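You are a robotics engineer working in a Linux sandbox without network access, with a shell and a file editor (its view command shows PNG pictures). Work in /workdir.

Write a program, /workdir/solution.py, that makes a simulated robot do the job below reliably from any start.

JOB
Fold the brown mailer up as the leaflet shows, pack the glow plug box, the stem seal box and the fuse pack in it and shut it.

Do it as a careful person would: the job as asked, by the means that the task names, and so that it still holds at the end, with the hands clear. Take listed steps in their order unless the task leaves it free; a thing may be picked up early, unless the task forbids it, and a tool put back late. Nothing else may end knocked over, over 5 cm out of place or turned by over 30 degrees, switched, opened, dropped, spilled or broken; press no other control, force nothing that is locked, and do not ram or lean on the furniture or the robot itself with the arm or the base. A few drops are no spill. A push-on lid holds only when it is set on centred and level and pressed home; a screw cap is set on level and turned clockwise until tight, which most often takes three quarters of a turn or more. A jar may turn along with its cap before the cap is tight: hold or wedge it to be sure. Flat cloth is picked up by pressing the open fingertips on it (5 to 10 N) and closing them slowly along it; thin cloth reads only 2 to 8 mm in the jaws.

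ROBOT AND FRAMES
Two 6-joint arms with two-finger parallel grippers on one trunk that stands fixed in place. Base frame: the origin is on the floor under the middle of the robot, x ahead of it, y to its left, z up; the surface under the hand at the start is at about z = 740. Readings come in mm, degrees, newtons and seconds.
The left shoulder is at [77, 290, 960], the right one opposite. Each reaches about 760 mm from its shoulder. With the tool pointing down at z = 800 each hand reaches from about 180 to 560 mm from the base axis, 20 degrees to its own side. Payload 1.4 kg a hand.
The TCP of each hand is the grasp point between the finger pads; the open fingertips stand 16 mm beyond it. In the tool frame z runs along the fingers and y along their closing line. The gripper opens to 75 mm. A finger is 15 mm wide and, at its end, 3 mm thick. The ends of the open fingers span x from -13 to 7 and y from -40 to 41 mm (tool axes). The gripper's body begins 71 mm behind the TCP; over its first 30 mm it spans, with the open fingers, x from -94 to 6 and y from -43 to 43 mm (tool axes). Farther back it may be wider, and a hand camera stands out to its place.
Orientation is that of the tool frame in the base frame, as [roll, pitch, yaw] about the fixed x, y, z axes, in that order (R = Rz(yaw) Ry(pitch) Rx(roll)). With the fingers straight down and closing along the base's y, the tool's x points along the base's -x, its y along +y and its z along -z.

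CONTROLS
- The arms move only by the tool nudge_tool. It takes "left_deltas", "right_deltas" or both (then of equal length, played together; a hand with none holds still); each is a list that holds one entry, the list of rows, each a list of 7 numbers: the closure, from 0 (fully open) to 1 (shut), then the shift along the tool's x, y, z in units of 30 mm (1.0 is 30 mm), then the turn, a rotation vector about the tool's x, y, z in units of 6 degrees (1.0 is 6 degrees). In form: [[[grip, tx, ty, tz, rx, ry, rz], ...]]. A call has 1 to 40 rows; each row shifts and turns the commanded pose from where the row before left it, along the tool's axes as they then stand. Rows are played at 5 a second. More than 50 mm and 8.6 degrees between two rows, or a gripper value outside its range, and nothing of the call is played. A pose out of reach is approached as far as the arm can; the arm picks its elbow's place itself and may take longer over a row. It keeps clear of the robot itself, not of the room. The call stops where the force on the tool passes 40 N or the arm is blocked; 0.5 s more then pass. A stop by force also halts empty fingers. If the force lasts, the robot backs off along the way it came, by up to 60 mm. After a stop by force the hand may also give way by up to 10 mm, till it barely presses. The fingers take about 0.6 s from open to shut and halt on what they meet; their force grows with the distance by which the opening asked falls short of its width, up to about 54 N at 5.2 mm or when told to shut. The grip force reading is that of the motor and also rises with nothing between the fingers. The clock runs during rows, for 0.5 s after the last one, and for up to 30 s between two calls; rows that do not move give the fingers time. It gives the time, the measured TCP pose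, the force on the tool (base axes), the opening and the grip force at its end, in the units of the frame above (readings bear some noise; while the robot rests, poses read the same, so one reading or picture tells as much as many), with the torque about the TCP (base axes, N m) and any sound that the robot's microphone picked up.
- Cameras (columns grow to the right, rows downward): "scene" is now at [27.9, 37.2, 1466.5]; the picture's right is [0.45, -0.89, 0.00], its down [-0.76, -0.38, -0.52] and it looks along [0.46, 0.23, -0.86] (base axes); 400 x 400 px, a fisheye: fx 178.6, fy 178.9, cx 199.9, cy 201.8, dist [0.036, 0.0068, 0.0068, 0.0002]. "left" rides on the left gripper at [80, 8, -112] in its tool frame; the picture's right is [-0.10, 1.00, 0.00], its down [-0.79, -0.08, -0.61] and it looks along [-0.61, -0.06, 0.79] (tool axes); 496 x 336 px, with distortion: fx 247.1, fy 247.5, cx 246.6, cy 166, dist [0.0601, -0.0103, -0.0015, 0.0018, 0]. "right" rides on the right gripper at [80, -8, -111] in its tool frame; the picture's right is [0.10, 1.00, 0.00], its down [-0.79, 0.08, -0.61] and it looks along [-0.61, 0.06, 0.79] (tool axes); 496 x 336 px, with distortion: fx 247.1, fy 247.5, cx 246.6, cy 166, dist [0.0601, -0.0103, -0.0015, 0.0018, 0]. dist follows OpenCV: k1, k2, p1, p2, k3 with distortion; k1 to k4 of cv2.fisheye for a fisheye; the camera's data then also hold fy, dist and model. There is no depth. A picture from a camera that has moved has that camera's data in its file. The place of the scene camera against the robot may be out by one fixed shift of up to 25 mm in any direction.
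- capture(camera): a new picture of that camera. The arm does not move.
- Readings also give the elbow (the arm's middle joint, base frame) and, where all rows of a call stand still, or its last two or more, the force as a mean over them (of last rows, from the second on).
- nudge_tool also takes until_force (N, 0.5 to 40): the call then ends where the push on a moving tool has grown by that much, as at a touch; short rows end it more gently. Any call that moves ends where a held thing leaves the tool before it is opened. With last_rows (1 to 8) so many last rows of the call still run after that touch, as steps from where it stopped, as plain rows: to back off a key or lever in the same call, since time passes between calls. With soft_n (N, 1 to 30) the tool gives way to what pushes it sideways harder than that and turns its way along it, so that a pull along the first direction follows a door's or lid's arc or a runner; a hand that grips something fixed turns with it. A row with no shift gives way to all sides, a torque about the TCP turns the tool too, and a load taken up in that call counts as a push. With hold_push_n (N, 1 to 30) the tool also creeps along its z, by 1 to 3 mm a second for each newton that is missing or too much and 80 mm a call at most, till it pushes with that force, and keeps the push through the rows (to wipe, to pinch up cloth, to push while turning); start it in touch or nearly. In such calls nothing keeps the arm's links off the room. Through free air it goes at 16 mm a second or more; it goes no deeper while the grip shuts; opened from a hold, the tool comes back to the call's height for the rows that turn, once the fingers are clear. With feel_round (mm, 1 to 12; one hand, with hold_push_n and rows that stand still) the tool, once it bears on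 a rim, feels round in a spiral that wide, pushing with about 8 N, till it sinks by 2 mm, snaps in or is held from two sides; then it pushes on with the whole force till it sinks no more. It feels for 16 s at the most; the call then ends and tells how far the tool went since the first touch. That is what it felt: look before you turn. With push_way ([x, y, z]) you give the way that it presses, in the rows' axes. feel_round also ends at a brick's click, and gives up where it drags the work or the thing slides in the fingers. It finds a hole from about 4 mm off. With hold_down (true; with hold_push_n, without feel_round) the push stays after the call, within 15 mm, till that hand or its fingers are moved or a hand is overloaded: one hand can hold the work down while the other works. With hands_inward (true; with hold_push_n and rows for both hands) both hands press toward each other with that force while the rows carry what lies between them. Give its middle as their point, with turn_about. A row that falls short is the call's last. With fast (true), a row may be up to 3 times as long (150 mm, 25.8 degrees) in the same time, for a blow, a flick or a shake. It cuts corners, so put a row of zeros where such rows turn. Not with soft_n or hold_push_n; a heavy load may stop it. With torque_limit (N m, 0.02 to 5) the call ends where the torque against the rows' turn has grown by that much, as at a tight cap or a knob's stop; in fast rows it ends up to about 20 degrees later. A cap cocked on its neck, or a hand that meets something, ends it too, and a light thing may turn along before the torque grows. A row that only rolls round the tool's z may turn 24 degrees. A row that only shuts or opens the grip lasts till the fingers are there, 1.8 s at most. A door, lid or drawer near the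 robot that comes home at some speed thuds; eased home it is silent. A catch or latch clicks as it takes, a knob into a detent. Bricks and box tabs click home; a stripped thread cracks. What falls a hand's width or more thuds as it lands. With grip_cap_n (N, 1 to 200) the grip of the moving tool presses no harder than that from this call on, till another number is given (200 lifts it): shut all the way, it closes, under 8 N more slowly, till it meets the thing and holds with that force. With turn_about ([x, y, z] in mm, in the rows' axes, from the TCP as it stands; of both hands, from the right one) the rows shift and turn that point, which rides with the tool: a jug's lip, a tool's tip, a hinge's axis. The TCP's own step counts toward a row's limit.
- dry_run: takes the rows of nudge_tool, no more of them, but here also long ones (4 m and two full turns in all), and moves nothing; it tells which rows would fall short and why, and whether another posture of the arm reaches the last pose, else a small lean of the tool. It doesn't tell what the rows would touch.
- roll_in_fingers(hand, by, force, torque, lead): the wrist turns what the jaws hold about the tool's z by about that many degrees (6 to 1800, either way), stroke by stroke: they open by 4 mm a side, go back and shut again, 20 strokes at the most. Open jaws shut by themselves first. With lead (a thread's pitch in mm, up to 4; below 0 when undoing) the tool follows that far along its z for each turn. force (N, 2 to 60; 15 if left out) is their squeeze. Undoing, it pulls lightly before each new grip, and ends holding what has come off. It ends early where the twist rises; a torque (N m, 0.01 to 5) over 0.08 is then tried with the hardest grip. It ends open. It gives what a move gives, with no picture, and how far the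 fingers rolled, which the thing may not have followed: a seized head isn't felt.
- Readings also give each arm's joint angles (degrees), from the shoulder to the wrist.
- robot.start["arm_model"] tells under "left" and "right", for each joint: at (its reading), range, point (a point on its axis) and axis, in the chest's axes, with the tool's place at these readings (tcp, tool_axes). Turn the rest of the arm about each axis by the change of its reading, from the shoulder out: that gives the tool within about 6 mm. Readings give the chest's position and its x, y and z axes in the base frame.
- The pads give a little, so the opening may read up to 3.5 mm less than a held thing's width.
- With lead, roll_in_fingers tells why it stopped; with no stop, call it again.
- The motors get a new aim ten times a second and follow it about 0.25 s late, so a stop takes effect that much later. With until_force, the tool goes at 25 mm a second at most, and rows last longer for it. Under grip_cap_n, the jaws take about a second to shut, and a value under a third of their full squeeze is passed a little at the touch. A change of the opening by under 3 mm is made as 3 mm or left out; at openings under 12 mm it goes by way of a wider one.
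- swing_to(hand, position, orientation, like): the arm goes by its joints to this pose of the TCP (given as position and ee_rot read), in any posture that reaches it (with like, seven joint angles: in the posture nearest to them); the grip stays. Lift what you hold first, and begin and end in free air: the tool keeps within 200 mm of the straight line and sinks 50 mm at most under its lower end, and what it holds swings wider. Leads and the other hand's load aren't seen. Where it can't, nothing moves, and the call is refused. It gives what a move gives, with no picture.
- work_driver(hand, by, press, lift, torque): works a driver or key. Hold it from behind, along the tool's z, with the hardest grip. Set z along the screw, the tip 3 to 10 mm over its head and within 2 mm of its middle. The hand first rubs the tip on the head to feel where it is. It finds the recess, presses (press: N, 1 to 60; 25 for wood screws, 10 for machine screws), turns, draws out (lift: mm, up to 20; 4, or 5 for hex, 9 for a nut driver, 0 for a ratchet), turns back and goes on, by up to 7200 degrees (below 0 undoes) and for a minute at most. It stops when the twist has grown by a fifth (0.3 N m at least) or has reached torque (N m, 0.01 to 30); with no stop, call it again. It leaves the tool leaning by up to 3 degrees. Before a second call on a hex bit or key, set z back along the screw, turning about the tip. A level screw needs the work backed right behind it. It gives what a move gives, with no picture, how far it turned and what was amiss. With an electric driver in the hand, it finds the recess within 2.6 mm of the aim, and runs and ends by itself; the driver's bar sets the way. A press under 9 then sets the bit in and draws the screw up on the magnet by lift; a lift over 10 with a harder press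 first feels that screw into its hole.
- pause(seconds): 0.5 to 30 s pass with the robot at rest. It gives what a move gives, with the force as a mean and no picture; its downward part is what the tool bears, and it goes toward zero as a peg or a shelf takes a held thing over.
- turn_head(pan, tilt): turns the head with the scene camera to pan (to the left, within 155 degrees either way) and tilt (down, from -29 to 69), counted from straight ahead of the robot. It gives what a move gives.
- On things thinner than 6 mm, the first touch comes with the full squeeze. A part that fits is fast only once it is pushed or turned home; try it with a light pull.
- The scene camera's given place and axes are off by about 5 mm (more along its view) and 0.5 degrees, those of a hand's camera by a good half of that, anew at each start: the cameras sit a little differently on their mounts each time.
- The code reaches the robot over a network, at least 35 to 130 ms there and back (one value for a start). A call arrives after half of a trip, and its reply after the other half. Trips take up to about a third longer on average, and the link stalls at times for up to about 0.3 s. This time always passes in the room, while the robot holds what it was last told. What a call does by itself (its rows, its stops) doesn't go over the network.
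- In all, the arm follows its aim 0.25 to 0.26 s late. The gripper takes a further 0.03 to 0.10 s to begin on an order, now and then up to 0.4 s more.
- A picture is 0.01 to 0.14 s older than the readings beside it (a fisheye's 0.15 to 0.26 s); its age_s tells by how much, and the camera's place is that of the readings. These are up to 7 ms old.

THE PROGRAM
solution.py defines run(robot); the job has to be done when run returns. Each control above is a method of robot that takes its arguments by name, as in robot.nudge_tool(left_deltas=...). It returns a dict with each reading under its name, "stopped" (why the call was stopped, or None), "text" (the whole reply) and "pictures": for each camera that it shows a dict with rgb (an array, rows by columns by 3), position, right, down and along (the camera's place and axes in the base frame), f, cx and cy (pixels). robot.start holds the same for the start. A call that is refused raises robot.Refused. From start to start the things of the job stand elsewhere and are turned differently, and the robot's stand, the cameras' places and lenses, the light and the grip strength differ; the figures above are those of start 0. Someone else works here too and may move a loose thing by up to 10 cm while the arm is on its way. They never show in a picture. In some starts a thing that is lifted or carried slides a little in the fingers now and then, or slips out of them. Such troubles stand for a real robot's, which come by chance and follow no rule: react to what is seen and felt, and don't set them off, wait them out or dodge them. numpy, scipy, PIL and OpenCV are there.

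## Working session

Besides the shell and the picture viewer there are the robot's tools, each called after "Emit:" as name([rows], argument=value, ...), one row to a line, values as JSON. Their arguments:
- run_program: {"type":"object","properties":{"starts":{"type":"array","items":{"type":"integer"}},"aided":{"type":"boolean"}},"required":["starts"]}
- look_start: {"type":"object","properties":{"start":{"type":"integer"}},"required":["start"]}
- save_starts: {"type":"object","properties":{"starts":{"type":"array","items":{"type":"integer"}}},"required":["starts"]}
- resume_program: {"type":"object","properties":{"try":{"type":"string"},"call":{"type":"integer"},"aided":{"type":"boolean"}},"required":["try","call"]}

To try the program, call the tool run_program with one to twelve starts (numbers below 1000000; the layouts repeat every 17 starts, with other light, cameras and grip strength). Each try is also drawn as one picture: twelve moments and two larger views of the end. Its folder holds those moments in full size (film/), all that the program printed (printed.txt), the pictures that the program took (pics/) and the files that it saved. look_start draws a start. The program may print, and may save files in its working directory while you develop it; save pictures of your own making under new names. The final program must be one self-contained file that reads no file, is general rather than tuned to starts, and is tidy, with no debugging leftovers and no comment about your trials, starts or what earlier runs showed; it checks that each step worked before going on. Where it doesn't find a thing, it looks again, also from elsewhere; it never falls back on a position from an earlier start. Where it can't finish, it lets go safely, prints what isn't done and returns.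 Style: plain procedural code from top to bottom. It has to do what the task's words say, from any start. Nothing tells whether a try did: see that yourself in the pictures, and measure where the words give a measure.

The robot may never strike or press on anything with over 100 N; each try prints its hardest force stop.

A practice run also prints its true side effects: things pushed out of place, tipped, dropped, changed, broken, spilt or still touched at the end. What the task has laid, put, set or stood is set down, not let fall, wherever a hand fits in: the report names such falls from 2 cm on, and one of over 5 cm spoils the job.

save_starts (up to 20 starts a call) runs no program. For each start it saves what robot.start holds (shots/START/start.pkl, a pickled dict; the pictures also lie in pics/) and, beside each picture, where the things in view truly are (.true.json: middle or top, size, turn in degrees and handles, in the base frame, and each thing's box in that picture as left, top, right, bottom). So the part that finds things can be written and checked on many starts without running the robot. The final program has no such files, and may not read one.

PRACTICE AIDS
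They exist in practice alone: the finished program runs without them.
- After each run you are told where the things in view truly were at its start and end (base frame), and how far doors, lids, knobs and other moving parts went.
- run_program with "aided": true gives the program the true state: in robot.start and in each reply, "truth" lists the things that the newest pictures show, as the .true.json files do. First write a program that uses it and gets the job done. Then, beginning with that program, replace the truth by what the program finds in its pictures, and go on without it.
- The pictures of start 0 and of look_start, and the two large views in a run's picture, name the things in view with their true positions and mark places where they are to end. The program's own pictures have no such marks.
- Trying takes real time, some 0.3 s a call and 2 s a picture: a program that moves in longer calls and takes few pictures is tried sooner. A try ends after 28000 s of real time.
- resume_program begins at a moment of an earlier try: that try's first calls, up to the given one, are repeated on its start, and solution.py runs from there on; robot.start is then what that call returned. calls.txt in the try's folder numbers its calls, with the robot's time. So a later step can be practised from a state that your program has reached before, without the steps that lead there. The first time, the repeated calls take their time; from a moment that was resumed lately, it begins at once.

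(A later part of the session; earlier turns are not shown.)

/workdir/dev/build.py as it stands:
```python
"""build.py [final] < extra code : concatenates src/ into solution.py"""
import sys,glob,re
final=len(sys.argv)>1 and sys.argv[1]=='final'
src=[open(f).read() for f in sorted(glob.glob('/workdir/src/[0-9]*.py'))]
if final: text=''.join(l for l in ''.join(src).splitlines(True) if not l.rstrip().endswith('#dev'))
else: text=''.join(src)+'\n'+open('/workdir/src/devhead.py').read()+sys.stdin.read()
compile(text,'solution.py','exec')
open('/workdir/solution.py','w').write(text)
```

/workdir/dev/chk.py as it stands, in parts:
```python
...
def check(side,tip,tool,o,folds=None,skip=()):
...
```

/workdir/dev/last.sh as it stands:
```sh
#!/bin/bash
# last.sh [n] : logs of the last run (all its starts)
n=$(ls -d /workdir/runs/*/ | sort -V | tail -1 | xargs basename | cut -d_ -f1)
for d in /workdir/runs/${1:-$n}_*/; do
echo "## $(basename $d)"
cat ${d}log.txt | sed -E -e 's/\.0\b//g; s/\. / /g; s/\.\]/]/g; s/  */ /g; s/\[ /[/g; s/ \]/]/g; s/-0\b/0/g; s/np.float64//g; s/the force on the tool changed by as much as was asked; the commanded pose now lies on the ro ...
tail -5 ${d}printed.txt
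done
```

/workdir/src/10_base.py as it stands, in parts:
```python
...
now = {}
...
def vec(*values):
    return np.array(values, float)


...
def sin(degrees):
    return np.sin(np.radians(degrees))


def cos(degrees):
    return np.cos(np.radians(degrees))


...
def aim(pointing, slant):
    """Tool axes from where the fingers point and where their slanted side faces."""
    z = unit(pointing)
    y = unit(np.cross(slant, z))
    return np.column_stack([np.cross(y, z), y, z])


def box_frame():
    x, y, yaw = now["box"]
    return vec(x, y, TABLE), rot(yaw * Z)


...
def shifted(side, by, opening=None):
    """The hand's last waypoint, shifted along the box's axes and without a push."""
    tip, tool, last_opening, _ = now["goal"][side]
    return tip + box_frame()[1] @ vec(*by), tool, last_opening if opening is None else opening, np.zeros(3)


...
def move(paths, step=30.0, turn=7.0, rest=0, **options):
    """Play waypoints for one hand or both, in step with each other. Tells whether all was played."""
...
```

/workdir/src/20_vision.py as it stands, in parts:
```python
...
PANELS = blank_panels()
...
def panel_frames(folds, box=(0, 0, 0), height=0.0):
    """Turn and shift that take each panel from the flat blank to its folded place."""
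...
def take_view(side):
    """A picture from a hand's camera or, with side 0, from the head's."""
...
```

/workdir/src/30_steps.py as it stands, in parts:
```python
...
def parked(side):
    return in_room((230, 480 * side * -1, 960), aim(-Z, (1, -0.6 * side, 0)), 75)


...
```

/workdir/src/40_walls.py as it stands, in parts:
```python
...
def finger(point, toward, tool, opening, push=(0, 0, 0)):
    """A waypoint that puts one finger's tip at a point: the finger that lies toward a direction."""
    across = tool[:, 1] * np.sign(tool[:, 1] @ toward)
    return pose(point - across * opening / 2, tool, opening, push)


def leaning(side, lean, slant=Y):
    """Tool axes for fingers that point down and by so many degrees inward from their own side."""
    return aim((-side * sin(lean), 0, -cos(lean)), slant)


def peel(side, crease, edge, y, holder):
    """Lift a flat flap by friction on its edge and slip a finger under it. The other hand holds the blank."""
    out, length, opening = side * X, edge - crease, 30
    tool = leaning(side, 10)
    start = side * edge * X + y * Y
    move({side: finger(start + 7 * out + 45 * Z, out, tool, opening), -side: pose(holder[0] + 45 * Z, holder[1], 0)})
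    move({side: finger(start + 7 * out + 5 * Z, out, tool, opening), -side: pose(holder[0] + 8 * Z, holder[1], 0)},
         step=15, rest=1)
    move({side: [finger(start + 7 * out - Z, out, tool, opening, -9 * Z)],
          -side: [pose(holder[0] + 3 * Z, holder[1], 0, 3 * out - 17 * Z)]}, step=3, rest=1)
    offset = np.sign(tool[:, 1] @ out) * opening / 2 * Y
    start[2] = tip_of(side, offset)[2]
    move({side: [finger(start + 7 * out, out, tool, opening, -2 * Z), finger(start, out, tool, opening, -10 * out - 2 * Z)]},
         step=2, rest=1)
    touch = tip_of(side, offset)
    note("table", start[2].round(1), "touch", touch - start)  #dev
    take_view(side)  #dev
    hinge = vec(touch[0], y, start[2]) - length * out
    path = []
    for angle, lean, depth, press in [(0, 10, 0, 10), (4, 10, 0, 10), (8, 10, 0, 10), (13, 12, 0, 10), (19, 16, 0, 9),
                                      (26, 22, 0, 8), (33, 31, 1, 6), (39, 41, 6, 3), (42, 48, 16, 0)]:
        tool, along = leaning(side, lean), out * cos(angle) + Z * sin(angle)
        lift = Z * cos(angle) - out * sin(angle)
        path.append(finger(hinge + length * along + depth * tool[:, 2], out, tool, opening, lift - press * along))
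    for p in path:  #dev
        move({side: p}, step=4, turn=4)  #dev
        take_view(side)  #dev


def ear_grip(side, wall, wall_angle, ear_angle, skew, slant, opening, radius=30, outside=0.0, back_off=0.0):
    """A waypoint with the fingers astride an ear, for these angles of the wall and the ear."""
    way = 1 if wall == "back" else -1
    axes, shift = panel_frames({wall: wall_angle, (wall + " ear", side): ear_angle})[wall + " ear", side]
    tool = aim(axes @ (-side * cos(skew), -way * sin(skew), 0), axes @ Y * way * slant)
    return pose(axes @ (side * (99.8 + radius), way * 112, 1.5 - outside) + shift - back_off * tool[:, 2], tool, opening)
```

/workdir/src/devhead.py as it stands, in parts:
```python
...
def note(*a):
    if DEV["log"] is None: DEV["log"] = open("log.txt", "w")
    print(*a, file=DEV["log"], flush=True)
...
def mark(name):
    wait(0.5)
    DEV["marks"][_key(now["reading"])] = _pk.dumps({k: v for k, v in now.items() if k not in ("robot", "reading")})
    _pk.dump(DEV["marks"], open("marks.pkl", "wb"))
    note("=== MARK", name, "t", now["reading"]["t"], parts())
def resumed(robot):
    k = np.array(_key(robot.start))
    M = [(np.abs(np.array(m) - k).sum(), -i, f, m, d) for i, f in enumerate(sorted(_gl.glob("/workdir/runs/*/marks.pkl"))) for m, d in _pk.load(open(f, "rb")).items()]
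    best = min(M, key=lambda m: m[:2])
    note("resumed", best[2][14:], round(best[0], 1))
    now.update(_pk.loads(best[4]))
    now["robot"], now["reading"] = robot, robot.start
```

```bash
cd /workdir && cat src/20_vision.py && cat dev/chk.py dev/S.py dev/exp_peel.py
```

```text
# ---------------------------------------------------------------- the mailer's shape

def mirrored(half):
    return half + [(-x, y) for x, y in half[::-1]]


def arc(x, y, radius, first, last):
    return [(x + radius * cos(a), y + radius * sin(a)) for a in np.linspace(first, last, 5)]


def blank_panels():
    """For each panel: its parent, its direction from the crease, the crease's place, its outline."""
    ear = [(99.8, 64), (152, 64), (157, 68), (157, 116), (133, 130), (99.8, 132)]
    wing = [(92, 137), (100, 138), (110, 141.5), (120, 147.5), (130, 155.5), (140, 166), (150, 179),
            (155.5, 188), (155.5, 225), (92, 248)]
    inner = [(183, 58.6), (253, 56), (253, 44), (256, 42), (256, 22), (253, 20)]
    panels = {
        "bottom": (None, Y, 0, mirrored([(103, -61.5), (103, 61.5)])),
        "front": ("bottom", -Y, 61.5, mirrored(arc(0, -134.5, 11, 80, 0) + [(100, -134.5), (100, -61.5)])),
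        "back": ("bottom", Y, 61.5, mirrored([(100, 61.5), (100, 134.5)])),
        "lid": ("back", Y, 134.5, mirrored([(92, 134.5), (92, 254)])),
        "tuck": ("lid", Y, 254, mirrored([(88, 254)] + arc(76, 308, 12, 0, 90))),
    }
    for side in HANDS:
        for name, parent, crease, outline in [
            ("front ear", "front", 99.8, [(x, -y) for x, y in ear]),
            ("back ear", "back", 99.8, ear),
            ("wing", "lid", 92, wing),
            ("outer", "bottom", 103, [(103, -63), (176.3, -63), (176.3, 63), (103, 63)]),
            ("top", ("outer", side), 176.3, [(176.3, -58.8), (183, -58.8), (183, 58.8), (176.3, 58.8)]),
            ("inner", ("top", side), 183, inner + [(x, -y) for x, y in inner[::-1]]),
        ]:
            panels[name, side] = parent, side * X, crease, [(side * x, y) for x, y in outline]
    return panels


def rim_points():
    """Points all round every panel: the panel's number, the point, and the direction along the rim."""
    found = []
    for number, (_, _, _, outline) in enumerate(PANELS.values()):
        corners = np.array(outline, float)
        following = np.roll(corners, -1, 0)
        sense = np.sign(np.sum(corners[:, 0] * following[:, 1] - corners[:, 1] * following[:, 0]))
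        for a, b in zip(corners, following):
            count = max(1, round(np.linalg.norm(b - a) / 3))
            found += [[number, *(a + (b - a) * (i + 0.5) / count), 0, *(sense * unit(b - a)), 0] for i in range(count)]
    found = np.array(found)
    return found[:, 0].astype(int), found[:, 1:4], found[:, 4:]


PANELS = blank_panels()
RIM_PANEL, RIM_POINT, RIM_ALONG = rim_points()


def panel_frames(folds, box=(0, 0, 0), height=0.0):
    """Turn and shift that take each panel from the flat blank to its folded place."""
    frames = {"bottom": (rot(box[2] * Z), vec(box[0], box[1], height))}
    for name, (parent, outward, crease, _) in PANELS.items():
        if parent:
            hinge = outward * crease + 1.5 * Z
            fold = rot(np.cross(outward, Z) * folds.get(name, 0))
            turned, shift = frames[parent]
            frames[name] = turned @ fold, shift + turned @ (hinge - fold @ hinge)
    return frames


def on_panel(name, point, folds):
    """Where a point of the flat blank lies in the box frame when the mailer is folded so."""
    turned, shift = panel_frames(folds)[name]
    return turned @ vec(*point) + shift


def on_panels(frames, numbers, points):
    turns, shifts = (np.array([frames[name][i] for name in PANELS]) for i in (0, 1))
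    return np.einsum("nij,nj->ni", turns[numbers], points) + shifts[numbers]


# ---------------------------------------------------------------- cameras

def project(picture, camera, points):
    seen = (points - camera[0]) @ camera[1]
    k = picture["dist"]
    if picture["model"] == "fisheye":
        radius = np.hypot(seen[..., 0], seen[..., 1]) + 1e-9
        angle = np.arctan2(radius, seen[..., 2])
        scale = angle * np.polyval([k[3], k[2], k[1], k[0], 1], angle ** 2) / radius
        x, y = seen[..., 0] * scale, seen[..., 1] * scale
    else:
        a, b = (np.clip(seen[..., i] / np.maximum(seen[..., 2], 1e-3), -1.6, 1.6) for i in (0, 1))
        square = a * a + b * b
        scale = np.polyval([k[4], k[1], k[0], 1], square)
        x = a * scale + 2 * k[2] * a * b + k[3] * (square + 2 * a * a)
        y = b * scale + k[2] * (square + 2 * b * b) + 2 * k[3] * a * b
    return np.stack([picture["f"] * x + picture["cx"], picture["fy"] * y + picture["cy"]], -1)


def given_camera(picture):
    u, _, v = np.linalg.svd(np.column_stack([picture["right"], picture["down"], picture["along"]]))
    return vec(*picture["position"]), u @ v


def mounted_camera(view, calibration):
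    """A hand camera's pose relative to the hand as it is read, with its mount corrected."""
    place, axes = view["camera"]
    mount = arm_errors(view["side"], calibration)[2]
    return place + view["tool"] @ mount[:3], rot(view["tool"] @ mount[3:]) @ axes


def true_camera(view, calibration):
    if not view["side"]:
        place, axes = view["camera"]
        return place + calibration[42:45], rot(calibration[45:48]) @ axes
    place, axes = mounted_camera(view, calibration)
    turned, shift = arm_shift(view["side"], view["angles"], calibration)
    return turned @ place + shift, turned @ axes


def take_view(side):
    """A picture from a hand's camera or, with side 0, from the head's."""
    name = HANDS.get(side, "scene")
    reply = now["robot"].capture(camera=name)
    picture = reply["pictures"][name]
    view = {"side": side, "picture": picture, "camera": given_camera(picture), "edges": card_edges(picture)}
    if side:
        view["tcp"], view["tool"], view["angles"] = read_pose(side, now["reading"])
    keep_view(view, reply)  #dev
    return view


def colours(picture):
    """Warmth (red over blue), purpleness (red and blue over green) and brightness of each pixel."""
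    red, green, blue = cv2.split(cv2.GaussianBlur(picture["rgb"].astype(np.float32), (0, 0), 0.6) + 2)
    light = red + green + blue
    return (red - blue) / light, (red + blue - 2 * green) / light, light


def sample(image, pixels):
    height, width = image.shape[:2]
    columns, rows = np.clip(np.round(pixels).astype(int), 0, [width - 1, height - 1]).T
    return image[rows, columns]


def card_edges(picture):
    """Pixels and outward normals along the border between brown card and the bare table."""
    nothing = np.zeros((0, 2)), np.zeros((0, 2))
    warm, purple, light = colours(picture)
    brown = (warm > 0.09) & (warm < 0.26) & (np.abs(purple + 0.02) < 0.06) & (light > 200)
    solid = cv2.erode(brown.astype(np.uint8), np.ones((5, 5)))
    if solid.sum() < 50:
        return nothing
    card = [np.median(channel[solid > 0]) for channel in (warm, purple, light)]
    grey = (cv2.dilate(solid, np.ones((25, 25))) > 0) & (warm < card[0] - 0.09) & (light > 0.5 * card[2])
    if grey.sum() < 50:
        return nothing
    table = [np.median(channel[grey]) for channel in (warm, purple)]
    share = (warm - table[0]) / (card[0] - table[0])
    is_card = (np.abs(share - 1) < 0.4) & (np.abs(purple - card[1]) < 0.05) & (light > 0.3 * card[2])
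    is_table = (np.abs(share) < 0.35) & (np.abs(purple - table[1]) < 0.04) & (np.abs(light / card[2] - 0.95) < 0.5)
    fine = cv2.resize(np.clip(share, 0, 1), None, fx=4, fy=4, interpolation=cv2.INTER_LINEAR) > 0.5
    lines = [(line[:, 0] + 0.5) / 4 - 0.5
             for line in cv2.findContours(fine.astype(np.uint8), cv2.RETR_LIST, cv2.CHAIN_APPROX_NONE)[0]
             if len(line) > 60]
    pixels = np.vstack([line[::6] for line in lines])
    along = np.vstack([(np.roll(line, -8, 0) - np.roll(line, 8, 0))[::6] for line in lines])
    normals = np.c_[-along[:, 1], along[:, 0]] / (np.linalg.norm(along, axis=1)[:, None] + 1e-9)
    good = (pixels > 3).all(1) & (pixels < vec(*light.shape[::-1]) - 4).all(1)
    good &= sample(is_card, pixels - 4 * normals)
    good &= sample(is_table, pixels + 2.5 * normals) & sample(is_table, pixels + 4 * normals)
    return pixels[good] + normals[good] / 8, normals[good]


def silhouette(picture, camera, frames):
    """The rim points that stand out against the background: panel, flat point, pixel, normal."""
    height, width = picture["rgb"].shape[:2]
    under, over = (on_panels(frames, RIM_PANEL, RIM_POINT + level * Z) for level in (0, 3))
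    low, high = project(picture, camera, under), project(picture, camera, over)
    covered = np.zeros((2 * height, 2 * width), np.uint8)
    for number in range(len(PANELS)):
        for face in (low, high):
            cv2.fillPoly(covered, [np.int32((face[RIM_PANEL == number] * 2 + 0.5) * 16)], 1, shift=4)
    along = project(picture, camera, on_panels(frames, RIM_PANEL, RIM_POINT + RIM_ALONG)) - low
    along *= (np.sign(np.sum((over - under) * (camera[0] - under), 1)) / (np.linalg.norm(along, axis=1) + 1e-9))[:, None]
    normals = np.c_[-along[:, 1], along[:, 0]]
    upper = np.sum((high - low) * normals, 1)[:, None] > 0
    points, pixels = RIM_POINT + 3 * Z * upper, np.where(upper, high, low)
    seen = (under - camera[0]) @ camera[1]
    good = (seen[:, 2] > 0.55 * np.linalg.norm(seen, axis=1)) & (pixels > -30).all(1)
    good &= (pixels < [width + 30, height + 30]).all(1)
    for gap in (1.5, 3):
        good &= sample(covered, (pixels + gap * normals) * 2 + 0.5) == 0
    return RIM_PANEL[good], points[good], pixels[good], normals[good]


def fit_outline(views, state, guess, spread, reaches, also=None):
    """Fit unknowns so that the mailer's outline lies on the edges in the views.

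    state(unknowns) gives the panels' frames and a camera pose for each view. Returns the unknowns,
    their covariance and the number of edge points that agree in the end.
    """
    values, prior, scale = guess, np.linalg.inv(spread), np.sqrt(np.diag(spread)) / 100
    for reach in reaches:
        frames, cameras = state(values)
        nudged = [state(values + step) for step in np.diag(scale)]
        weight, pull, agreeing = prior.copy(), prior @ (guess - values), 0
        for number, view in enumerate(views):
            picture, (edges, edge_normals) = view["picture"], view["edges"]
            panels, points, pixels, normals = silhouette(picture, cameras[number], frames)
            if len(pixels) < 5 or len(edges) < 5:
                continue
            far, nearest = cKDTree(np.c_[pixels, reach * normals]).query(np.c_[edges, reach * edge_normals])
            misses = np.sum((edges - pixels[nearest]) * normals[nearest], 1)
            trust = (far < 1.5 * reach + 3) * np.clip(1 - (misses / reach) ** 2, 0, 1) ** 2 / (4 + reach ** 2)
            slopes = np.array([np.sum((project(picture, c[number], on_panels(f, panels, points)) - pixels) * normals, 1)
                               for f, c in nudged])[:, nearest] / scale[:, None]
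            weight += (slopes * trust) @ slopes.T
            pull += slopes @ (trust * misses)
            agreeing += np.sum((trust > 0) & (np.abs(misses) < 1.5))
        if also:
            misses = also(values)
            slopes = np.array([misses - also(values + step) for step in np.diag(scale)]) / scale[:, None]
            weight += slopes @ slopes.T
            pull += slopes @ misses
        values = values + np.linalg.solve(weight, pull)
    return values, np.linalg.inv(weight), agreeing


def fingertip_pixels(views):
    """Where the two open fingertips end in a hand's pictures; None if they don't stand out."""
    light = np.median([view["picture"]["rgb"].sum(-1) for view in views], 0).astype(np.float32)
    found = []
    for column, row in np.int32(project(views[0]["picture"], views[0]["camera"], fingertip_points(views[0]))):
        patch = cv2.resize(light[row - 20:row + 25, column - 22:column + 22], None, fx=4, fy=4)
        dark, bright = np.percentile(patch[-40:], 10), np.median(patch[:20])
        _, labels, stats, _ = cv2.connectedComponentsWithStats(np.uint8(patch < (dark + bright) / 2))
        if bright < 1.3 * dark or len(stats) < 2:
            return None
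        rows, columns = np.nonzero(labels == 1 + np.argmax(stats[1:, cv2.CC_STAT_AREA]))
        found.append(vec(columns[rows < rows.min() + 6].mean() + 0.5, rows.min()) / 4 + [column - 22.5, row - 20.5])
    return np.array(found)


def fingertip_points(view):
    return view["tcp"] + np.array([[6.8, -39, 13], [6.8, 39, 13]]) @ view["tool"].T


def calibrate(views):
    """Refine the arms' and cameras' errors, and the blank's place, from views of the flat blank."""
    tips = []
    for side in HANDS:
        own = [view for view in views if view["side"] == side]
        pixels = fingertip_pixels(own)
        if pixels is not None:
            tips.append((own[0], pixels))

    def fingertip_misses(values):
        return np.ravel([pixels - project(view["picture"], mounted_camera(view, values), fingertip_points(view))
                         for view, pixels in tips]) / 0.4

    def state(values):
        return panel_frames({}, values[48:], TABLE), [true_camera(view, values) for view in views]

    spread = np.diag(vec(*np.zeros(48), 15, 15, 3) ** 2)
    spread[:48, :48] = now["doubt"]
    values, spread, agreeing = fit_outline(views, state, np.r_[now["calibration"], now["box"]], spread,
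                                           (45, 35, 25, 18, 12, 8, 5, 4, 3), fingertip_misses)
    now["calibration"], now["box"], now["doubt"] = values[:48], values[48:], spread[:48, :48]
    note("calibrated", agreeing, sum(len(v["edges"][0]) for v in views), len(tips), fingertip_misses(values), values[48:])  #dev
    return agreeing / max(1, sum(len(view["edges"][0]) for view in views))


ARM_DOUBT = [3] * 6 + [0.5] * 6 + [3] * 3 + [0.4] * 3 + [3] * 3
FIRST_DOUBT = np.diag(vec(*ARM_DOUBT, *ARM_DOUBT, 15, 15, 15, 0.7, 0.7, 0.7) ** 2)


def table_map(view, height=3.0, cell=4.0):
    """The head camera's colours laid out on the table: grid of places, and colours at each."""
    places = np.stack(np.meshgrid(np.arange(0, 950, cell), np.arange(-700, 700, cell), [TABLE + height],
                                  indexing="ij"), -1)[:, :, 0]
    pixels = project(view["picture"], true_camera(view, now["calibration"]), places).astype(np.float32)
    return places, [cv2.remap(channel, pixels[..., 0], pixels[..., 1], cv2.INTER_LINEAR)
                    for channel in colours(view["picture"])]


def find_blank(view):
    """The flat blank's place and turn, from the largest brown patch on the table."""
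    places, (warm, purple, light) = table_map(view)
    brown = (warm > 0.08) & (warm < 0.26) & (np.abs(purple + 0.02) < 0.06) & (light > 200)
    brown = cv2.morphologyEx(np.uint8(brown), cv2.MORPH_OPEN, np.ones((7, 7)))
    best = (0, None)
    for yaw in range(-180, 180, 3):
        shape = np.zeros((171, 171), np.float32)
        for _, _, _, outline in PANELS.values():
            cv2.fillPoly(shape, [np.int32(np.round(np.array(outline) @ rot(yaw * Z)[:2, :2].T / 4 + 85))[:, ::-1]], 1)
        overlap = cv2.filter2D(np.float32(brown), -1, shape, borderType=cv2.BORDER_CONSTANT) / shape.sum()
        if overlap.max() > best[0]:
            best = overlap.max(), vec(*places.reshape(-1, 3)[overlap.argmax(), :2], yaw)
    return best[1] if best[0] > 0.75 else None


def measure(views, doubts, slack=(15, 15, 5), reaches=(25, 18, 12, 8, 5, 4, 3)):
    """Update the mailer's place, and the folds named in doubts, from views. Tells how well they fit."""
    names = list(doubts)
    cameras = [true_camera(view, now["calibration"]) for view in views]

    def state(values):
        return panel_frames({**now["folds"], **dict(zip(names, values[3:]))}, values[:3], TABLE), cameras

    guess = np.r_[now["box"], [now["folds"].get(name, 0) for name in names]]
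    values, spread, agreeing = fit_outline(views, state, guess, np.diag(vec(*slack, *doubts.values()) ** 2), reaches)
    now["box"] = values[:3]
    now["folds"].update(zip(names, values[3:]))
    note("measured", now["box"], {(k if isinstance(k, str) else k[0] + "-+"[k[1] > 0]): round(v) for k, v in zip(names, values[3:])}, agreeing, "of", sum(len(view["edges"][0]) for view in views))  #dev
    return agreeing / max(1, sum(len(view["edges"][0]) for view in views))
from S import *
now['box']=WORKPLACE.copy()
LIM=np.array([[-148,173],[-88,118],[2,175],[-88,88],[2,178],[-118,118.]])
def cloud(o,side=1):
    P=[];lab=[]
    for z in np.r_[16:-60:-4,-60]:
        xs=np.interp(-z,[-16,0,20,45,60],[-7,-16,-35,-62,-94]);t=np.interp(-z,[-16,0,30,60],[2.5,5,12,24])
        for s in(-1,1):
            for x in np.linspace(xs,6,max(3,int((6-xs)/6))):
                for y in (0,t): P.append((x,s*(o/2+y),z));lab.append((0 if z>-15 else 1)+(0 if s<0 else 10))
    for x in np.linspace(-94,6,11):
        for y in np.linspace(-43,43,9):
            for z in(-60,-75,-90): P.append((x,y,z));lab.append(2)
    for z in np.linspace(-90,-260,14):
        for a in range(0,360,30): P.append((-43.6+33*cos(a),33*sin(a),z));lab.append(3)
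    for d in np.ndindex(3,3,3): P.append(vec(88,-8*side,-118)+rot(-38*Y)@((vec(*d)-1)*[21,21,12]));lab.append(4)
    for x in range(0,80,10): P.append((x,-8*side,-128));lab.append(4)
    return np.array(P)-TIP,np.array(lab)
SD={}
for n,(_,_,_,ol) in PANELS.items():
    m=np.zeros((1000,1000),np.uint8);cv2.fillPoly(m,[np.int32(np.round(np.array(ol)+500))],1);SD[n]=cv2.distanceTransform(1-m,cv2.DIST_L2,5)
LABEL={0:'tip-',10:'tip+',1:'fin-',11:'fin+',2:'body',3:'wrist',4:'cam'}
def check(side,tip,tool,o,folds=None,skip=()):
    p,T,_,_=pose(tip,tool,o);q=arm_angles(side,p-T@TIP,T);c=arm_chain(side,q)
    mg=np.minimum(q-LIM[:,0],LIM[:,1]-q);m=mg.min() if np.linalg.norm(c[0]-p+T@TIP)<2 else -99
    P,lab=cloud(o,side);P=P@tool.T+tip;far=(lab%10>0)
    out=dict(m=round(m),j=int(mg.argmin()),z=round(P[far,2].min()),zt=round(P[~far,2].min()),x=round((P@box_frame()[1].T)[:,0].min()+now['box'][0]),P=P)
    if folds is not None:
        hits=[]
        for n,(R,t) in panel_frames(folds).items():
            Q=(P-t)@R;d=np.hypot(sample(SD[n],Q[:,:2]+500),np.maximum(np.abs(Q[:,2]-1.5)-1.5,0))
            if n in skip: d=np.where(far,d,99)
            i=d.argmin();hits.append((round(float(d[i])),n if isinstance(n,str) else n[0]+'-+'[n[1]>0],LABEL[lab[i]]))
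        out['hits']=sorted(hits)[:2]
    return out
def show(tag,*a,**k):
    o=check(*a,**k);print(tag,{k:v for k,v in o.items() if k!='P'});return o
def gap(a,b): return round(cKDTree(a['P']).query(b['P'])[0].min())
"""offline access to the sources"""
import glob,pickle
for _f in sorted(glob.glob('/workdir/src/[0-9]*.py'))+['/workdir/src/devhead.py']: exec(compile(open(_f).read(),_f,'exec'))
def note(*a): print(*a)
_S0=pickle.load(open('/workdir/shots/0/start.pkl','rb'))
now.update(arm_model=_S0['arm_model'],chest=vec(0,0,960),calibration=np.zeros(48),doubt=FIRST_DOUBT,box=vec(410,0,-90),goal={},command={},folds={})
def peel(h,R,pt,edge,out,r,H,Rh,Fr,angles):
    o='left' if h=='right' else 'right';g=1-30/75
    out=np.array([*out,0.]);edge=np.array([*edge,0.]);up=np.array([0,0,1.])
    move(**{h:W(edge+13*out+45*up,R,g,pt),o:W((*H,45),Rh,1)})
    move(**{h:W(edge+13*out+10*up,R,g,pt),o:W((*H,8),Rh,1)},wait=1,tag=f'--- Fr {Fr}')
    move(**{h:rel(h,(0,0,-25))},until_force=5,step=2)
    z=ptB(h,pt)[2];log('z',z)
    move(**{o:loaded(o,W((*H,0),Rh,1),out*Fr*0.4-16*up),h:loaded(h,W(edge+z*up,R,g,pt),-6*out,pt)},wait=1,step=5)
    c=ptB(h,pt);log('contact',c);c[2]=z
    def P(a,fr,ft):
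        t=np.radians(a);e=out*np.cos(t)+up*np.sin(t);n=-out*np.sin(t)+up*np.cos(t)
        return loaded(h,W(c-r*out+r*e,R,g,pt),-fr*e+ft*n,pt)
    move(**{h:P(0,Fr,0)},step=5,wait=0)
    for a in angles:
        move(**{h:P(a,Fr,1)},wait=0);d=ptB(h,pt)-c;log('   ',a,d)
        if d@out<-r*(1-np.cos(np.radians(a)))-8: break
    move(**{h:W(edge+20*out+65*up,R,g,pt),o:W((*H,65),Rh,1)},wait=1)
def run(robot):
    init(robot)
    move(right=rel('right',(30,0,50)))
    peel('left',tool(-90,0,8),(0,-15,16),(-45,-134.5),(0,-1),73,(-10,25),tool(0,0,20),12,range(3,30,2))
    peel('right',tool(0,0,10),(0,-15,16),(157,-92),(1,0),57,(0,-90),tool(0,0,-20),4,range(4,60,4))
    snap('scene')
```

```bash
cd /workdir && ls start0/pics pics tmp | head -60; cat runs/029_start0/calls.txt | tail -30; dev/last.sh 029
```

```text
pics:

start0/pics:
000_left.json
000_left.png
000_right.json
000_right.png
000_scene.json
000_scene.png

tmp:
024_start11.png
024_start2.png
024_start8.png
a.png
b.png
fit1.pkl
run.py
55 98.8 s capture
56 99.8 s nudge_tool
57 99.9 s capture
58 100.7 s nudge_tool
59 100.8 s capture
60 101.6 s nudge_tool
61 101.7 s capture
62 102.7 s nudge_tool
63 102.8 s capture
64 103.8 s nudge_tool
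65 103.9 s capture
66 105.1 s nudge_tool
67 105.2 s capture
68 106.4 s nudge_tool
69 106.5 s capture
70 107.7 s nudge_tool
71 107.8 s capture
72 109.0 s nudge_tool
73 109.1 s capture
74 109.2 s capture
75 110.7 s nudge_tool
76 112.5 s nudge_tool
77 118.1 s nudge_tool
78 118.2 s capture
79 119.3 s pause
80 120.7 s nudge_tool
81 122.3 s nudge_tool
82 123.9 s nudge_tool
83 125.5 s nudge_tool
84 125.6 s capture
## 029_start0
resumed 027_start0/marks.pkl 0.7
94 peel r[151 98 49] e[2 1 1] F[-1 3 0] o30 l[-10 102 46] e[0 5 1] F[1 6 0] o0 | box(380,-14,-97) 
95 peel r[151 96 10] e[1 -1 2] F[-1 0 -2] o30 l[-12 95 10] e[-2 -2 2] F[0 0 -2] o0 | box(380,-14,-97) 
97 peel r[153 97 1] e[3 0 -1] F[0 2 -8] o30 l[-13 95 -1] e[-3 -2 -4] F[4 6 -14] o0 | box(380,-14,-97) 
99 peel r[136 98 2] e[-6 1 2] F[-10 5 -4] o30 | box(380,-14,-97) 
table -1.7 touch [-6 1.2 1.1]
100 peel r[134 98 2] e[-2 1 1] F[-12 4 -2] o31 | box(381,-12,-97) 
101 peel r[134 98 4] e[-2 1 -1] F[-11 4 0] o31 | box(381,-12,-97) 
102 peel r[134 99 5] e[-2 2 -4] F[-10 0 2] o31 | box(381,-12,-97) Rbe=2
103 peel r[134 99 10] e[-1 2 -5] F[-6 -5 1] o30 | box(381,-12,-97) Rbe=6
104 peel r[134 99 17] e[0 2 -4] F[-5 -5 1] o30 | box(381,-12,-97) Rbe=13
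105 peel r[133 99 24] e[2 2 -5] F[-3 -4 1] o30 | box(381,-12,-97) Rbe=18
106 peel r[122 97 36] e[-6 0 0] F[1 -4 1] o30 | box(381,-12,-97) Rbe=3
108 peel r[122 97 41] e[-1 0 2] F[1 0 -2] o30 | box(381,-12,-97) Rbe=3
109 peel r[114 96 40] e[0 -1 3] F[0 0 -2] o30 | box(381,-12,-97) Rbe=3
111 run r[111 121 29] e[-3 9 0] F[-1 6 -2] o24 | box(381,-12,-97) Rbe=3
112 run r[118 113 25] e[-3 1 3] F[1 7 -3] o0 | box(381,-12,-97) Rbe=3
118 run l[-468 -202 220] e[1 4 0] F[-2 2 1] o75 | box(381,-12,-97) Rbe=3
=== MARK pinched t 119.3 box(381,-12,-97) Rbe=3
121 run r[121 104 32] e[0 -2 -1] F[0 -5 3] o0 | box(381,-12,-97) Rbe=3
12 45
122 run r[122 92 44] e[0 -4 0] F[0 -5 2] o0 | box(381,-12,-97) Rbe=3
30 42
124 run r[125 82 48] e[1 -3 -2] F[0 -3 2] o0 | box(381,-12,-97) Rbe=3
45 36
126 run r[127 71 50] e[1 -2 -3] F[1 -3 3] o0 | box(381,-12,-97) Rbe=3
60 30
```

View /workdir/start0/pics/000_scene.png

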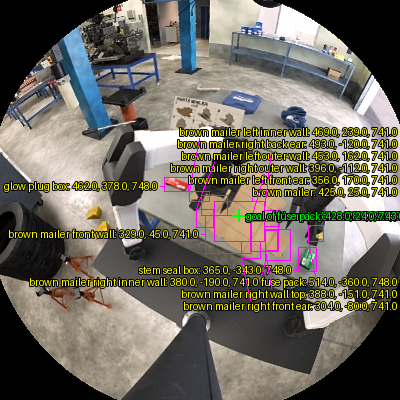

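```bash
cd /workdir && cat tmp/run.py && ls runs/029_start0 runs/029_start0/pics && python3 -c "
import json
t=json.load(open('shots/0/pics/000_scene.true.json')) if __import__('os').path.exists('shots/0/pics/000_scene.true.json') else None
print(json.dumps(t)[:3500] if t else __import__('os').listdir('shots/0'))"
```

```text
def run(robot):
    resumed(robot)
    peel(1,99.8,157,97,(vec(-10,97,0),leaning(-1,20)))
    take_view(1)
    move({1:ear_grip(1,'back',0,45,18,1,24,outside=-9)},step=6,turn=5)
    move({1:[ear_grip(1,'back',0,45,18,1,12,outside=-3),ear_grip(1,'back',0,45,18,1,0)]},rest=4)
    move({-1:[shifted(-1,(0,0,0)),shifted(-1,(-30,0,60)),parked(-1)]})
    take_view(0)
    mark('pinched')
    for th,phi in ((12,45),(30,42),(45,36),(60,30)):
        move({1:ear_grip(1,'back',th,phi,18,1,0)},step=10,turn=5,rest=1)
        note(th,phi)
    take_view(0)
runs/029_start0:
calls.txt
film
film.png
log.txt
marks.pkl
pics
printed.txt
solution.py
view000.pkl
view001.pkl
view002.pkl
view003.pkl
view004.pkl
view005.pkl
view006.pkl
view007.pkl
view008.pkl
view009.pkl
view010.pkl
view011.pkl
view012.pkl

runs/029_start0/pics:
072_right.json
072_right.png
075_right.json
075_right.png
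077_right.json
077_right.png
079_right.json
079_right.png
081_right.json
081_right.png
083_right.json
083_right.png
086_right.json
086_right.png
088_right.json
088_right.png
090_right.json
090_right.png
092_right.json
092_right.png
093_right.json
093_right.png
099_scene.json
099_scene.png
106_scene.json
106_scene.png
{"time_s": 0.0, "things": [{"name": "brown mailer", "centre": [425.0, 25.0, 741.0], "size": [206.0, 123.0, 3.0], "yaw": -102.0, "tilt": 0, "foot_top_z": [740.0, 743.0], "box": [214, 201, 264, 241]}, {"name": "glow plug box", "centre": [462.0, 378.0, 748.0], "size": [115.0, 42.0, 17.0], "yaw": -87.0, "tilt": 0, "foot_top_z": [740.0, 757.0], "box": [164, 177, 188, 191]}, {"name": "brown mailer inside", "top": [428.0, 24.0, 743.0], "size": [162.0, 96.0], "yaw": -102.0}, {"name": "stem seal box", "centre": [365.0, -343.0, 748.0], "size": [85.0, 54.0, 17.0], "yaw": 170.0, "tilt": 0, "foot_top_z": [740.0, 757.0], "box": [298, 247, 316, 271]}, {"name": "fuse pack", "centre": [514.0, -360.0, 748.0], "size": [76.0, 46.0, 17.0], "yaw": 35.0, "tilt": 0, "foot_top_z": [740.0, 757.0], "box": [308, 225, 323, 241]}, {"name": "brown mailer right inner wall", "centre": [380.0, -190.0, 741.0], "handles": [[374.0, -217.0, 741.0]], "moves": "turns", "axis": [-0.98, 0.2, 0.0], "pivot": [387.0, -154.0, 741.0], "now": 0.0, "shut_open": [90.0, 0.0], "box": [265, 229, 290, 260]}, {"name": "brown mailer right wall top", "centre": [388.0, -151.0, 741.0], "moves": "turns", "axis": [-0.98, 0.2, 0.0], "pivot": [388.0, -148.0, 741.0], "now": 0.0, "shut_open": [90.0, 0.0], "box": [265, 230, 277, 250]}, {"name": "brown mailer left front ear", "centre": [356.0, 170.0, 741.0], "handles": [[364.0, 190.0, 741.0]], "moves": "turns", "axis": [0.98, -0.2, 0.0], "pivot": [348.0, 143.0, 741.0], "now":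 -0.0, "shut_open": [90.0, 0.0], "box": [196, 209, 213, 227]}, {"name": "brown mailer front wall", "centre": [329.0, 45.0, 741.0], "moves": "turns", "axis": [0.2, 0.98, 0.0], "pivot": [364.0, 37.0, 741.0], "now": 0.0, "shut_open": [90.0, 0.0], "box": [205, 215, 251, 253]}, {"name": "brown mailer right outer wall", "centre": [396.0, -112.0, 741.0], "moves": "turns", "axis": [-0.98, 0.2, 0.0], "pivot": [403.0, -76.0, 741.0], "now": 0.0, "shut_open": [90.0, 0.0], "box": [250, 221, 278, 251]}, {"name": "brown mailer right front ear", "centre": [304.0, -80.0, 741.0], "handles": [[303.0, -102.0, 741.0]], "moves": "turns", "axis": [-0.98, 0.2, 0.0], "pivot": [307.0, -53.0, 741.0], "now": -0.0, "shut_open": [90.0, 0.0], "box": [241, 241, 260, 258]}, {"name": "brown mailer left outer wall", "centre": [453.0, 162.0, 741.0], "moves": "turns", "axis": [0.98, -0.2, 0.0], "pivot": [446.0, 126.0, 741.0], "now": 0.0, "shut_open": [90.0, 0.0], "box": [201, 195, 227, 215]}, {"name": "brown mailer right back ear", "centre": [493.0, -120.0, 741.0], "handles": [[485.0, -140.0, 741.0]], "moves": "turns", "axis": [-0.98, 0.2, 0.0], "pivot": [501.0, -93.0, 741.0], "now": 0.0, "shut_open": [90.0, 0.0], "box": [264, 210, 279, 226]}, {"name": "brown mailer left wall top", "centre": [461.0, 201.0, 741.0], "moves": "turns", "axis": [0.98, -0.2, 0.0], "pivot": [461.0, 197.0, 741.0], "now": 0.0, "shut_open": [90.0, 0.0]}, {"name": "brown mailer left inner wall", "centre": [469.0, 239.0, 741.0], "handles": [[475.0, 267.0, 741.0]], "moves": "turns", "axis": [0.98, -0.2, 0.0], "pivot": [462.0, 204.0, 741.0], "now": 0.0, "shut_open": [90.0, 0.0], "box": [189, 191, 209, 201]}, {"name": "brown mailer left back ear", "centre": [545.0, 130.0, 741.0], "handles": [[546.0, 152.0, 741.0]], "moves": "turns", "axis":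 [0.98, -0.2, 0.0], "pivot": [542.0, 102.0, 741.0], "now": 0.0, "shut_open": [90.0, 0.0]}]}
```

```bash
cd /workdir && python3 - <<'E'
import re
s=open('src/40_walls.py').read()
a=s.index("    take_view(side)  #dev\n    hinge")
b=s.index("def ear_grip")
s=s[:a]+'''    hinge = vec(touch[0], y, start[2]) - length * out
    move({side: [finger(hinge + length * (out * cos(angle) + Z * sin(angle)), out, tool, opening, -10 * out)
                 for angle in range(0, 49, 4)]}, step=4, rest=2)
    top = hinge + length * (out * cos(48) + Z * sin(48))
    move({side: [finger(top + 4 * out + 4 * Z, out, tool, opening), finger(top + 35 * out + 10 * Z, out, tool, opening)]},
         step=8)


'''+s[b:]
open('src/40_walls.py','w').write(s)
E
python3 dev/build.py <<'E'
def run(robot):
    resumed(robot)
    peel(1,99.8,157,97,(vec(-10,97,0),leaning(-1,20)))
    tool=aim(*[ear_grip(1,'back',0,45,18,1,24)[1][:,i]@box_frame()[1]*k for i,k in ((2,1),(0,-1))])
    move({1:[finger(vec(175,108,30),X,tool,24),finger(vec(166,108,7),X,tool,24)]},step=15,turn=6,rest=1)
    take_view(1)
    move({1:[finger(vec(140,108,8),X,tool,24),ear_grip(1,'back',0,45,18,1,24,outside=-7)]},step=6,turn=5,rest=1)
    take_view(1)
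    move({1:[ear_grip(1,'back',0,45,18,1,12,outside=-3),ear_grip(1,'back',0,45,18,1,0)]},rest=4)
    take_view(1)
    move({-1:[shifted(-1,(0,0,0)),shifted(-1,(-30,0,60)),parked(-1)]})
    take_view(0)
    mark('pinched')
    for th,phi in ((12,45),(30,42),(45,36),(60,30)):
        move({1:ear_grip(1,'back',th,phi,18,1,0)},step=10,turn=5,rest=1)
        note(th,phi)
    take_view(0);take_view(1)
E
```

```text
(no output)
```

Emit:
resume_program(try="027_start0", call=50, aided=true)

```text
start 0: the program ran to its end; ended at 125 s after 21 calls; force stops 0; side effects: parts mailer right back ear is still touched; picture: runs/030_start0/film.png
truly, at the start (base frame, mm): brown mailer middle [425.0, 25.0, 741.0], turned -102.0 degrees; glow plug box middle [462.0, 378.0, 748.0], turned -87.0 degrees; brown mailer inside top [428.0, 24.0, 743.0], turned -102.0 degrees; stem seal box middle [365.0, -343.0, 748.0], turned 170.0 degrees; fuse pack middle [514.0, -360.0, 748.0], turned 35.0 degrees; brown mailer right inner wall middle [380.0, -190.0, 741.0], turned to 0.0 degrees (shut 90.0, open 0.0); brown mailer right wall top middle [388.0, -151.0, 741.0], turned to 0.0 degrees (shut 90.0, open 0.0); brown mailer left front ear middle [356.0, 170.0, 741.0], turned to -0.0 degrees (shut 90.0, open 0.0); brown mailer front wall middle [329.0, 45.0, 741.0], turned to 0.0 degrees (shut 90.0, open 0.0); brown mailer right outer wall middle [396.0, -112.0, 741.0], turned to 0.0 degrees (shut 90.0, open 0.0); brown mailer right front ear middle [304.0, -80.0, 741.0], turned to -0.0 degrees (shut 90.0, open 0.0); brown mailer left outer wall middle [453.0, 162.0, 741.0], turned to 0.0 degrees (shut 90.0, open 0.0); brown mailer right back ear middle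 [493.0, -120.0, 741.0], turned to 0.0 degrees (shut 90.0, open 0.0); brown mailer left wall top middle [461.0, 201.0, 741.0], turned to 0.0 degrees (shut 90.0, open 0.0); brown mailer left inner wall middle [469.0, 239.0, 741.0], turned to 0.0 degrees (shut 90.0, open 0.0); brown mailer left back ear middle [545.0, 130.0, 741.0], turned to 0.0 degrees (shut 90.0, open 0.0)
truly, at the end (base frame, mm): brown mailer middle [371.0, -5.0, 742.0], turned -99.0 degrees; glow plug box middle [462.0, 378.0, 748.0], turned -87.0 degrees; brown mailer inside top [375.0, -6.0, 743.0], turned -99.0 degrees; stem seal box middle [365.0, -343.0, 748.0], turned 170.0 degrees; brown mailer right back ear middle [422.0, -139.0, 778.0], turned to 28.5 degrees (shut 90.0, open 0.0); brown mailer right lid wing middle [490.0, -144.0, 850.0], turned to 0.0 degrees (shut 90.0, open 0.0); brown mailer right outer wall middle [349.0, -143.0, 742.0], turned to 0.4 degrees (shut 90.0, open 0.0); brown mailer right wall top middle [343.0, -183.0, 742.0], turned to 0.1 degrees (shut 90.0, open 0.0); brown mailer right inner wall middle [337.0, -222.0, 742.0], turned to 0.0 degrees (shut 90.0, open 0.0); brown mailer back wall middle [453.0, -18.0, 771.0], turned to 54.3 degrees (shut 90.0, open 0.0); brown mailer lid middle [508.0, -26.0, 850.0], turned to 0.1 degrees (shut 90.0, open 0.0); brown mailer right front ear middle [256.0, -116.0, 742.0], turned to 0.4 degrees (shut 90.0, open 0.0); brown mailer tuck flap middle [561.0, -35.0, 925.0], turned to -0.0 degrees (shut 90.0, open 0.0); brown mailer front wall middle [274.0, 10.0, 742.0], turned to 1.1 degrees (shut 90.0, open 0.0); brown mailer left back ear middle [471.0, 108.0, 770.0], turned to 0.0 degrees (shut 90.0, open 0.0); brown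 mailer left lid wing middle [526.0, 92.0, 850.0], turned to 0.0 degrees (shut 90.0, open 0.0)
truly, parts that move: brown mailer right inner wall turns from 90 (shut) to 0 (open) degrees: 0 at the start, 0 to 0 on the way, 0 at the end; brown mailer right wall top turns from 90 (shut) to 0 (open) degrees: 0 at the start, 0 to 0.1 on the way, 0.1 at the end; brown mailer left front ear turns from 90 (shut) to 0 (open) degrees: -0 at the start, -0 to -0 on the way, 0 at the end; brown mailer front wall turns from 90 (shut) to 0 (open) degrees: 0 at the start, 0 to 1.3 on the way, 1.1 at the end; brown mailer right outer wall turns from 90 (shut) to 0 (open) degrees: 0 at the start, 0 to 0.4 on the way, 0.4 at the end; brown mailer right front ear turns from 90 (shut) to 0 (open) degrees: -0 at the start, -0 to 0.4 on the way, 0.4 at the end; brown mailer left outer wall turns from 90 (shut) to 0 (open) degrees: 0 at the start, 0 to 0 on the way, 0 at the end; brown mailer right back ear turns from 90 (shut) to 0 (open) degrees: 0 at the start, 0 to 47 on the way, 28.5 at the end
```

```bash
cd /workdir && dev/last.sh
```

```text
## 030_start0
resumed 027_start0/marks.pkl 0.7
94 peel r[151 98 49] e[2 1 1] F[-1 3 0] o30 l[-10 102 46] e[0 5 1] F[1 6 0] o0 | box(380,-14,-97) 
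95 peel r[151 97 10] e[2 0 2] F[0 0 -2] o30 l[-12 95 9] e[-2 -2 1] F[-1 -1 -1] o0 | box(380,-14,-97) 
97 peel r[153 97 1] e[3 0 -1] F[-1 4 -8] o30 l[-12 95 -1] e[-2 -2 -4] F[4 5 -14] o0 | box(380,-14,-97) 
99 peel r[136 98 3] e[-6 1 2] F[-11 5 -5] o30 | box(380,-14,-97) 
table -1.7 touch [-6.1 1.2 1.2]
102 peel r[116 99 44] e[-1 2 1] F[-10 -1 -6] o30 | box(381,-12,-97) Rbe=47
104 peel r[152 97 51] e[0 0 -2] F[2 -4 2] o30 | box(381,-12,-97) Rbe=20
107 run r[159 107 18] e[2 -1 2] F[-1 6 -1] o24 | box(381,-12,-97) Rbe=20
110 run r[119 114 26] e[3 2 -2] F[-1 6 -2] o24 | box(381,-12,-97) Rbe=36
112 run r[120 113 25] e[-1 1 2] F[-1 6 -3] o2 | box(381,-12,-97) Rbe=45
117 run l[-468 -202 220] e[0 3 0] F[-2 2 1] o75 | box(381,-12,-97) Rbe=45
=== MARK pinched t 118.5 box(381,-12,-97) Rbe=45
120 run r[121 98 35] e[-1 -8 2] F[-1 -5 2] o2 | box(369,-12,-97 z1 t1) B=8 Rbe=44
12 45
122 run r[122 82 46] e[0 -14 2] F[0 -4 0] o2 | box(365,-8,-98 z2 t1) B=23 Rbe=42
30 42
123 run r[123 73 49] e[-1 -12 -1] F[0 -2 0] o2 | box(367,-7,-98) B=39 Rbe=36
45 36
125 run r[124 63 52] e[-2 -11 -1] F[0 -2 0] o2 | box(370,-5,-99) B=54 Rbe=29
60 30
```

```bash
cd /workdir/dev && cat > t.py <<'E'
from chk import *
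def grip(side,wall,th,phi,skew,slant,o,radius=30,y=112):
    way=1 if wall=='back' else -1
    axes,shift=panel_frames({wall:th,(wall+' ear',side):phi})[wall+' ear',side]
    tool=aim(axes@(-side*cos(skew),-way*sin(skew),0),axes@Y*way*slant)
    return axes@(side*(99.8+radius),way*y,1.5)+shift,tool
for wall,folds0 in (('back',{}),('front',{'back':82})):
  for bx in (380,410,440):
    now['box']=vec(bx,0,-90)
    for skew in (45,60):
        s=''
        for th in (50,60,90,120,130,140):
            tip,tool=grip(-1,wall,th,0,skew,-1,0,22)
            f={**folds0,wall:th}
            sk=[n for n in PANELS if n in (wall,(wall+' ear',-1))]+([('wing',-1),'lid'] if wall=='back' else [])
            o=check(-1,tip,tool,30 if th<65 else 3,f,sk)
            h=[x for x in o['hits'] if x[1] not in ('wing-','back ear-','front ear-') or (wall=='front' and x[1]!='front ear-')]
            s+=f" | {th}: m{o['m']}j{o['j']} z{o['z']} x{o['x']}"+(f" {h[0][1]}{h[0][0]}" if h and h[0][0]<8 and h[0][1][:5] not in('outer','inner') else '')
        print(wall,bx,skew,s)
E
python3 t.py
```

```text
back 380 45  | 50: m-9j3 z3 x433 | 60: m11j3 z13 x423 | 90: m24j5 z39 x398 | 120: m24j5 z13 x304 | 130: m24j5 z3 x274 | 140: m20j3 z-7 x250
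back 380 60  | 50: m-99j3 z27 x453 lid7 | 60: m2j3 z40 x439 lid7 | 90: m20j5 z64 x398 lid7 | 120: m19j5 z40 x279 lid7 | 130: m19j5 z27 x242 lid7 | 140: m18j3 z13 x212 lid7
back 410 45  | 50: m-99j3 z3 x463 | 60: m-28j3 z13 x453 | 90: m24j5 z39 x428 | 120: m24j5 z13 x334 | 130: m25j5 z3 x304 | 140: m25j5 z-7 x280
back 410 60  | 50: m-99j3 z27 x483 lid7 | 60: m-99j3 z40 x469 lid7 | 90: m20j5 z64 x428 lid7 | 120: m20j5 z40 x309 lid7 | 130: m20j5 z27 x272 lid7 | 140: m21j5 z13 x242 lid7
back 440 45  | 50: m-99j3 z3 x493 | 60: m-99j3 z13 x483 | 90: m25j5 z39 x458 | 120: m25j5 z13 x364 | 130: m25j5 z3 x334 | 140: m25j5 z-7 x310
back 440 60  | 50: m-99j3 z27 x513 lid7 | 60: m-99j3 z40 x499 lid7 | 90: m21j5 z64 x458 lid7 | 120: m20j5 z40 x339 lid7 | 130: m21j5 z27 x302 lid7 | 140: m22j5 z13 x272 lid7
front 380 45  | 50: m5j2 z3 x151 | 60: m10j2 z13 x181 | 90: m22j5 z39 x276 | 120: m24j5 z13 x300 | 130: m24j3 z3 x310 | 140: m12j3 z-7 x320
front 380 60  | 50: m-2j2 z27 x119 | 60: m5j2 z40 x156 | 90: m16j5 z64 x276 | 120: m20j5 z40 x316 | 130: m17j3 z27 x330 lid0 | 140: m3j3 z13 x344 wing-0
front 410 45  | 50: m11j2 z3 x181 | 60: m16j2 z13 x211 | 90: m23j5 z39 x306 | 120: m24j5 z13 x330 | 130: m18j3 z3 x340 | 140: m5j3 z-7 x350
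front 410 60  | 50: m5j2 z27 x149 | 60: m12j2 z40 x186 | 90: m17j5 z64 x306 | 120: m20j5 z40 x346 | 130: m11j3 z27 x360 lid0 | 140: m-5j3 z13 x374 wing-0
front 440 45  | 50: m18j2 z3 x211 | 60: m23j5 z13 x241 | 90: m23j5 z39 x336 | 120: m25j5 z13 x360 | 130: m12j3 z3 x370 | 140: m-4j3 z-7 x380
front 440 60  | 50: m11j2 z27 x179 | 60: m16j5 z40 x216 | 90: m18j5 z64 x336 | 120: m19j3 z40 x376 | 130: m3j3 z27 x390 lid0 | 140: m-45j3 z13 x404 wing-0
```

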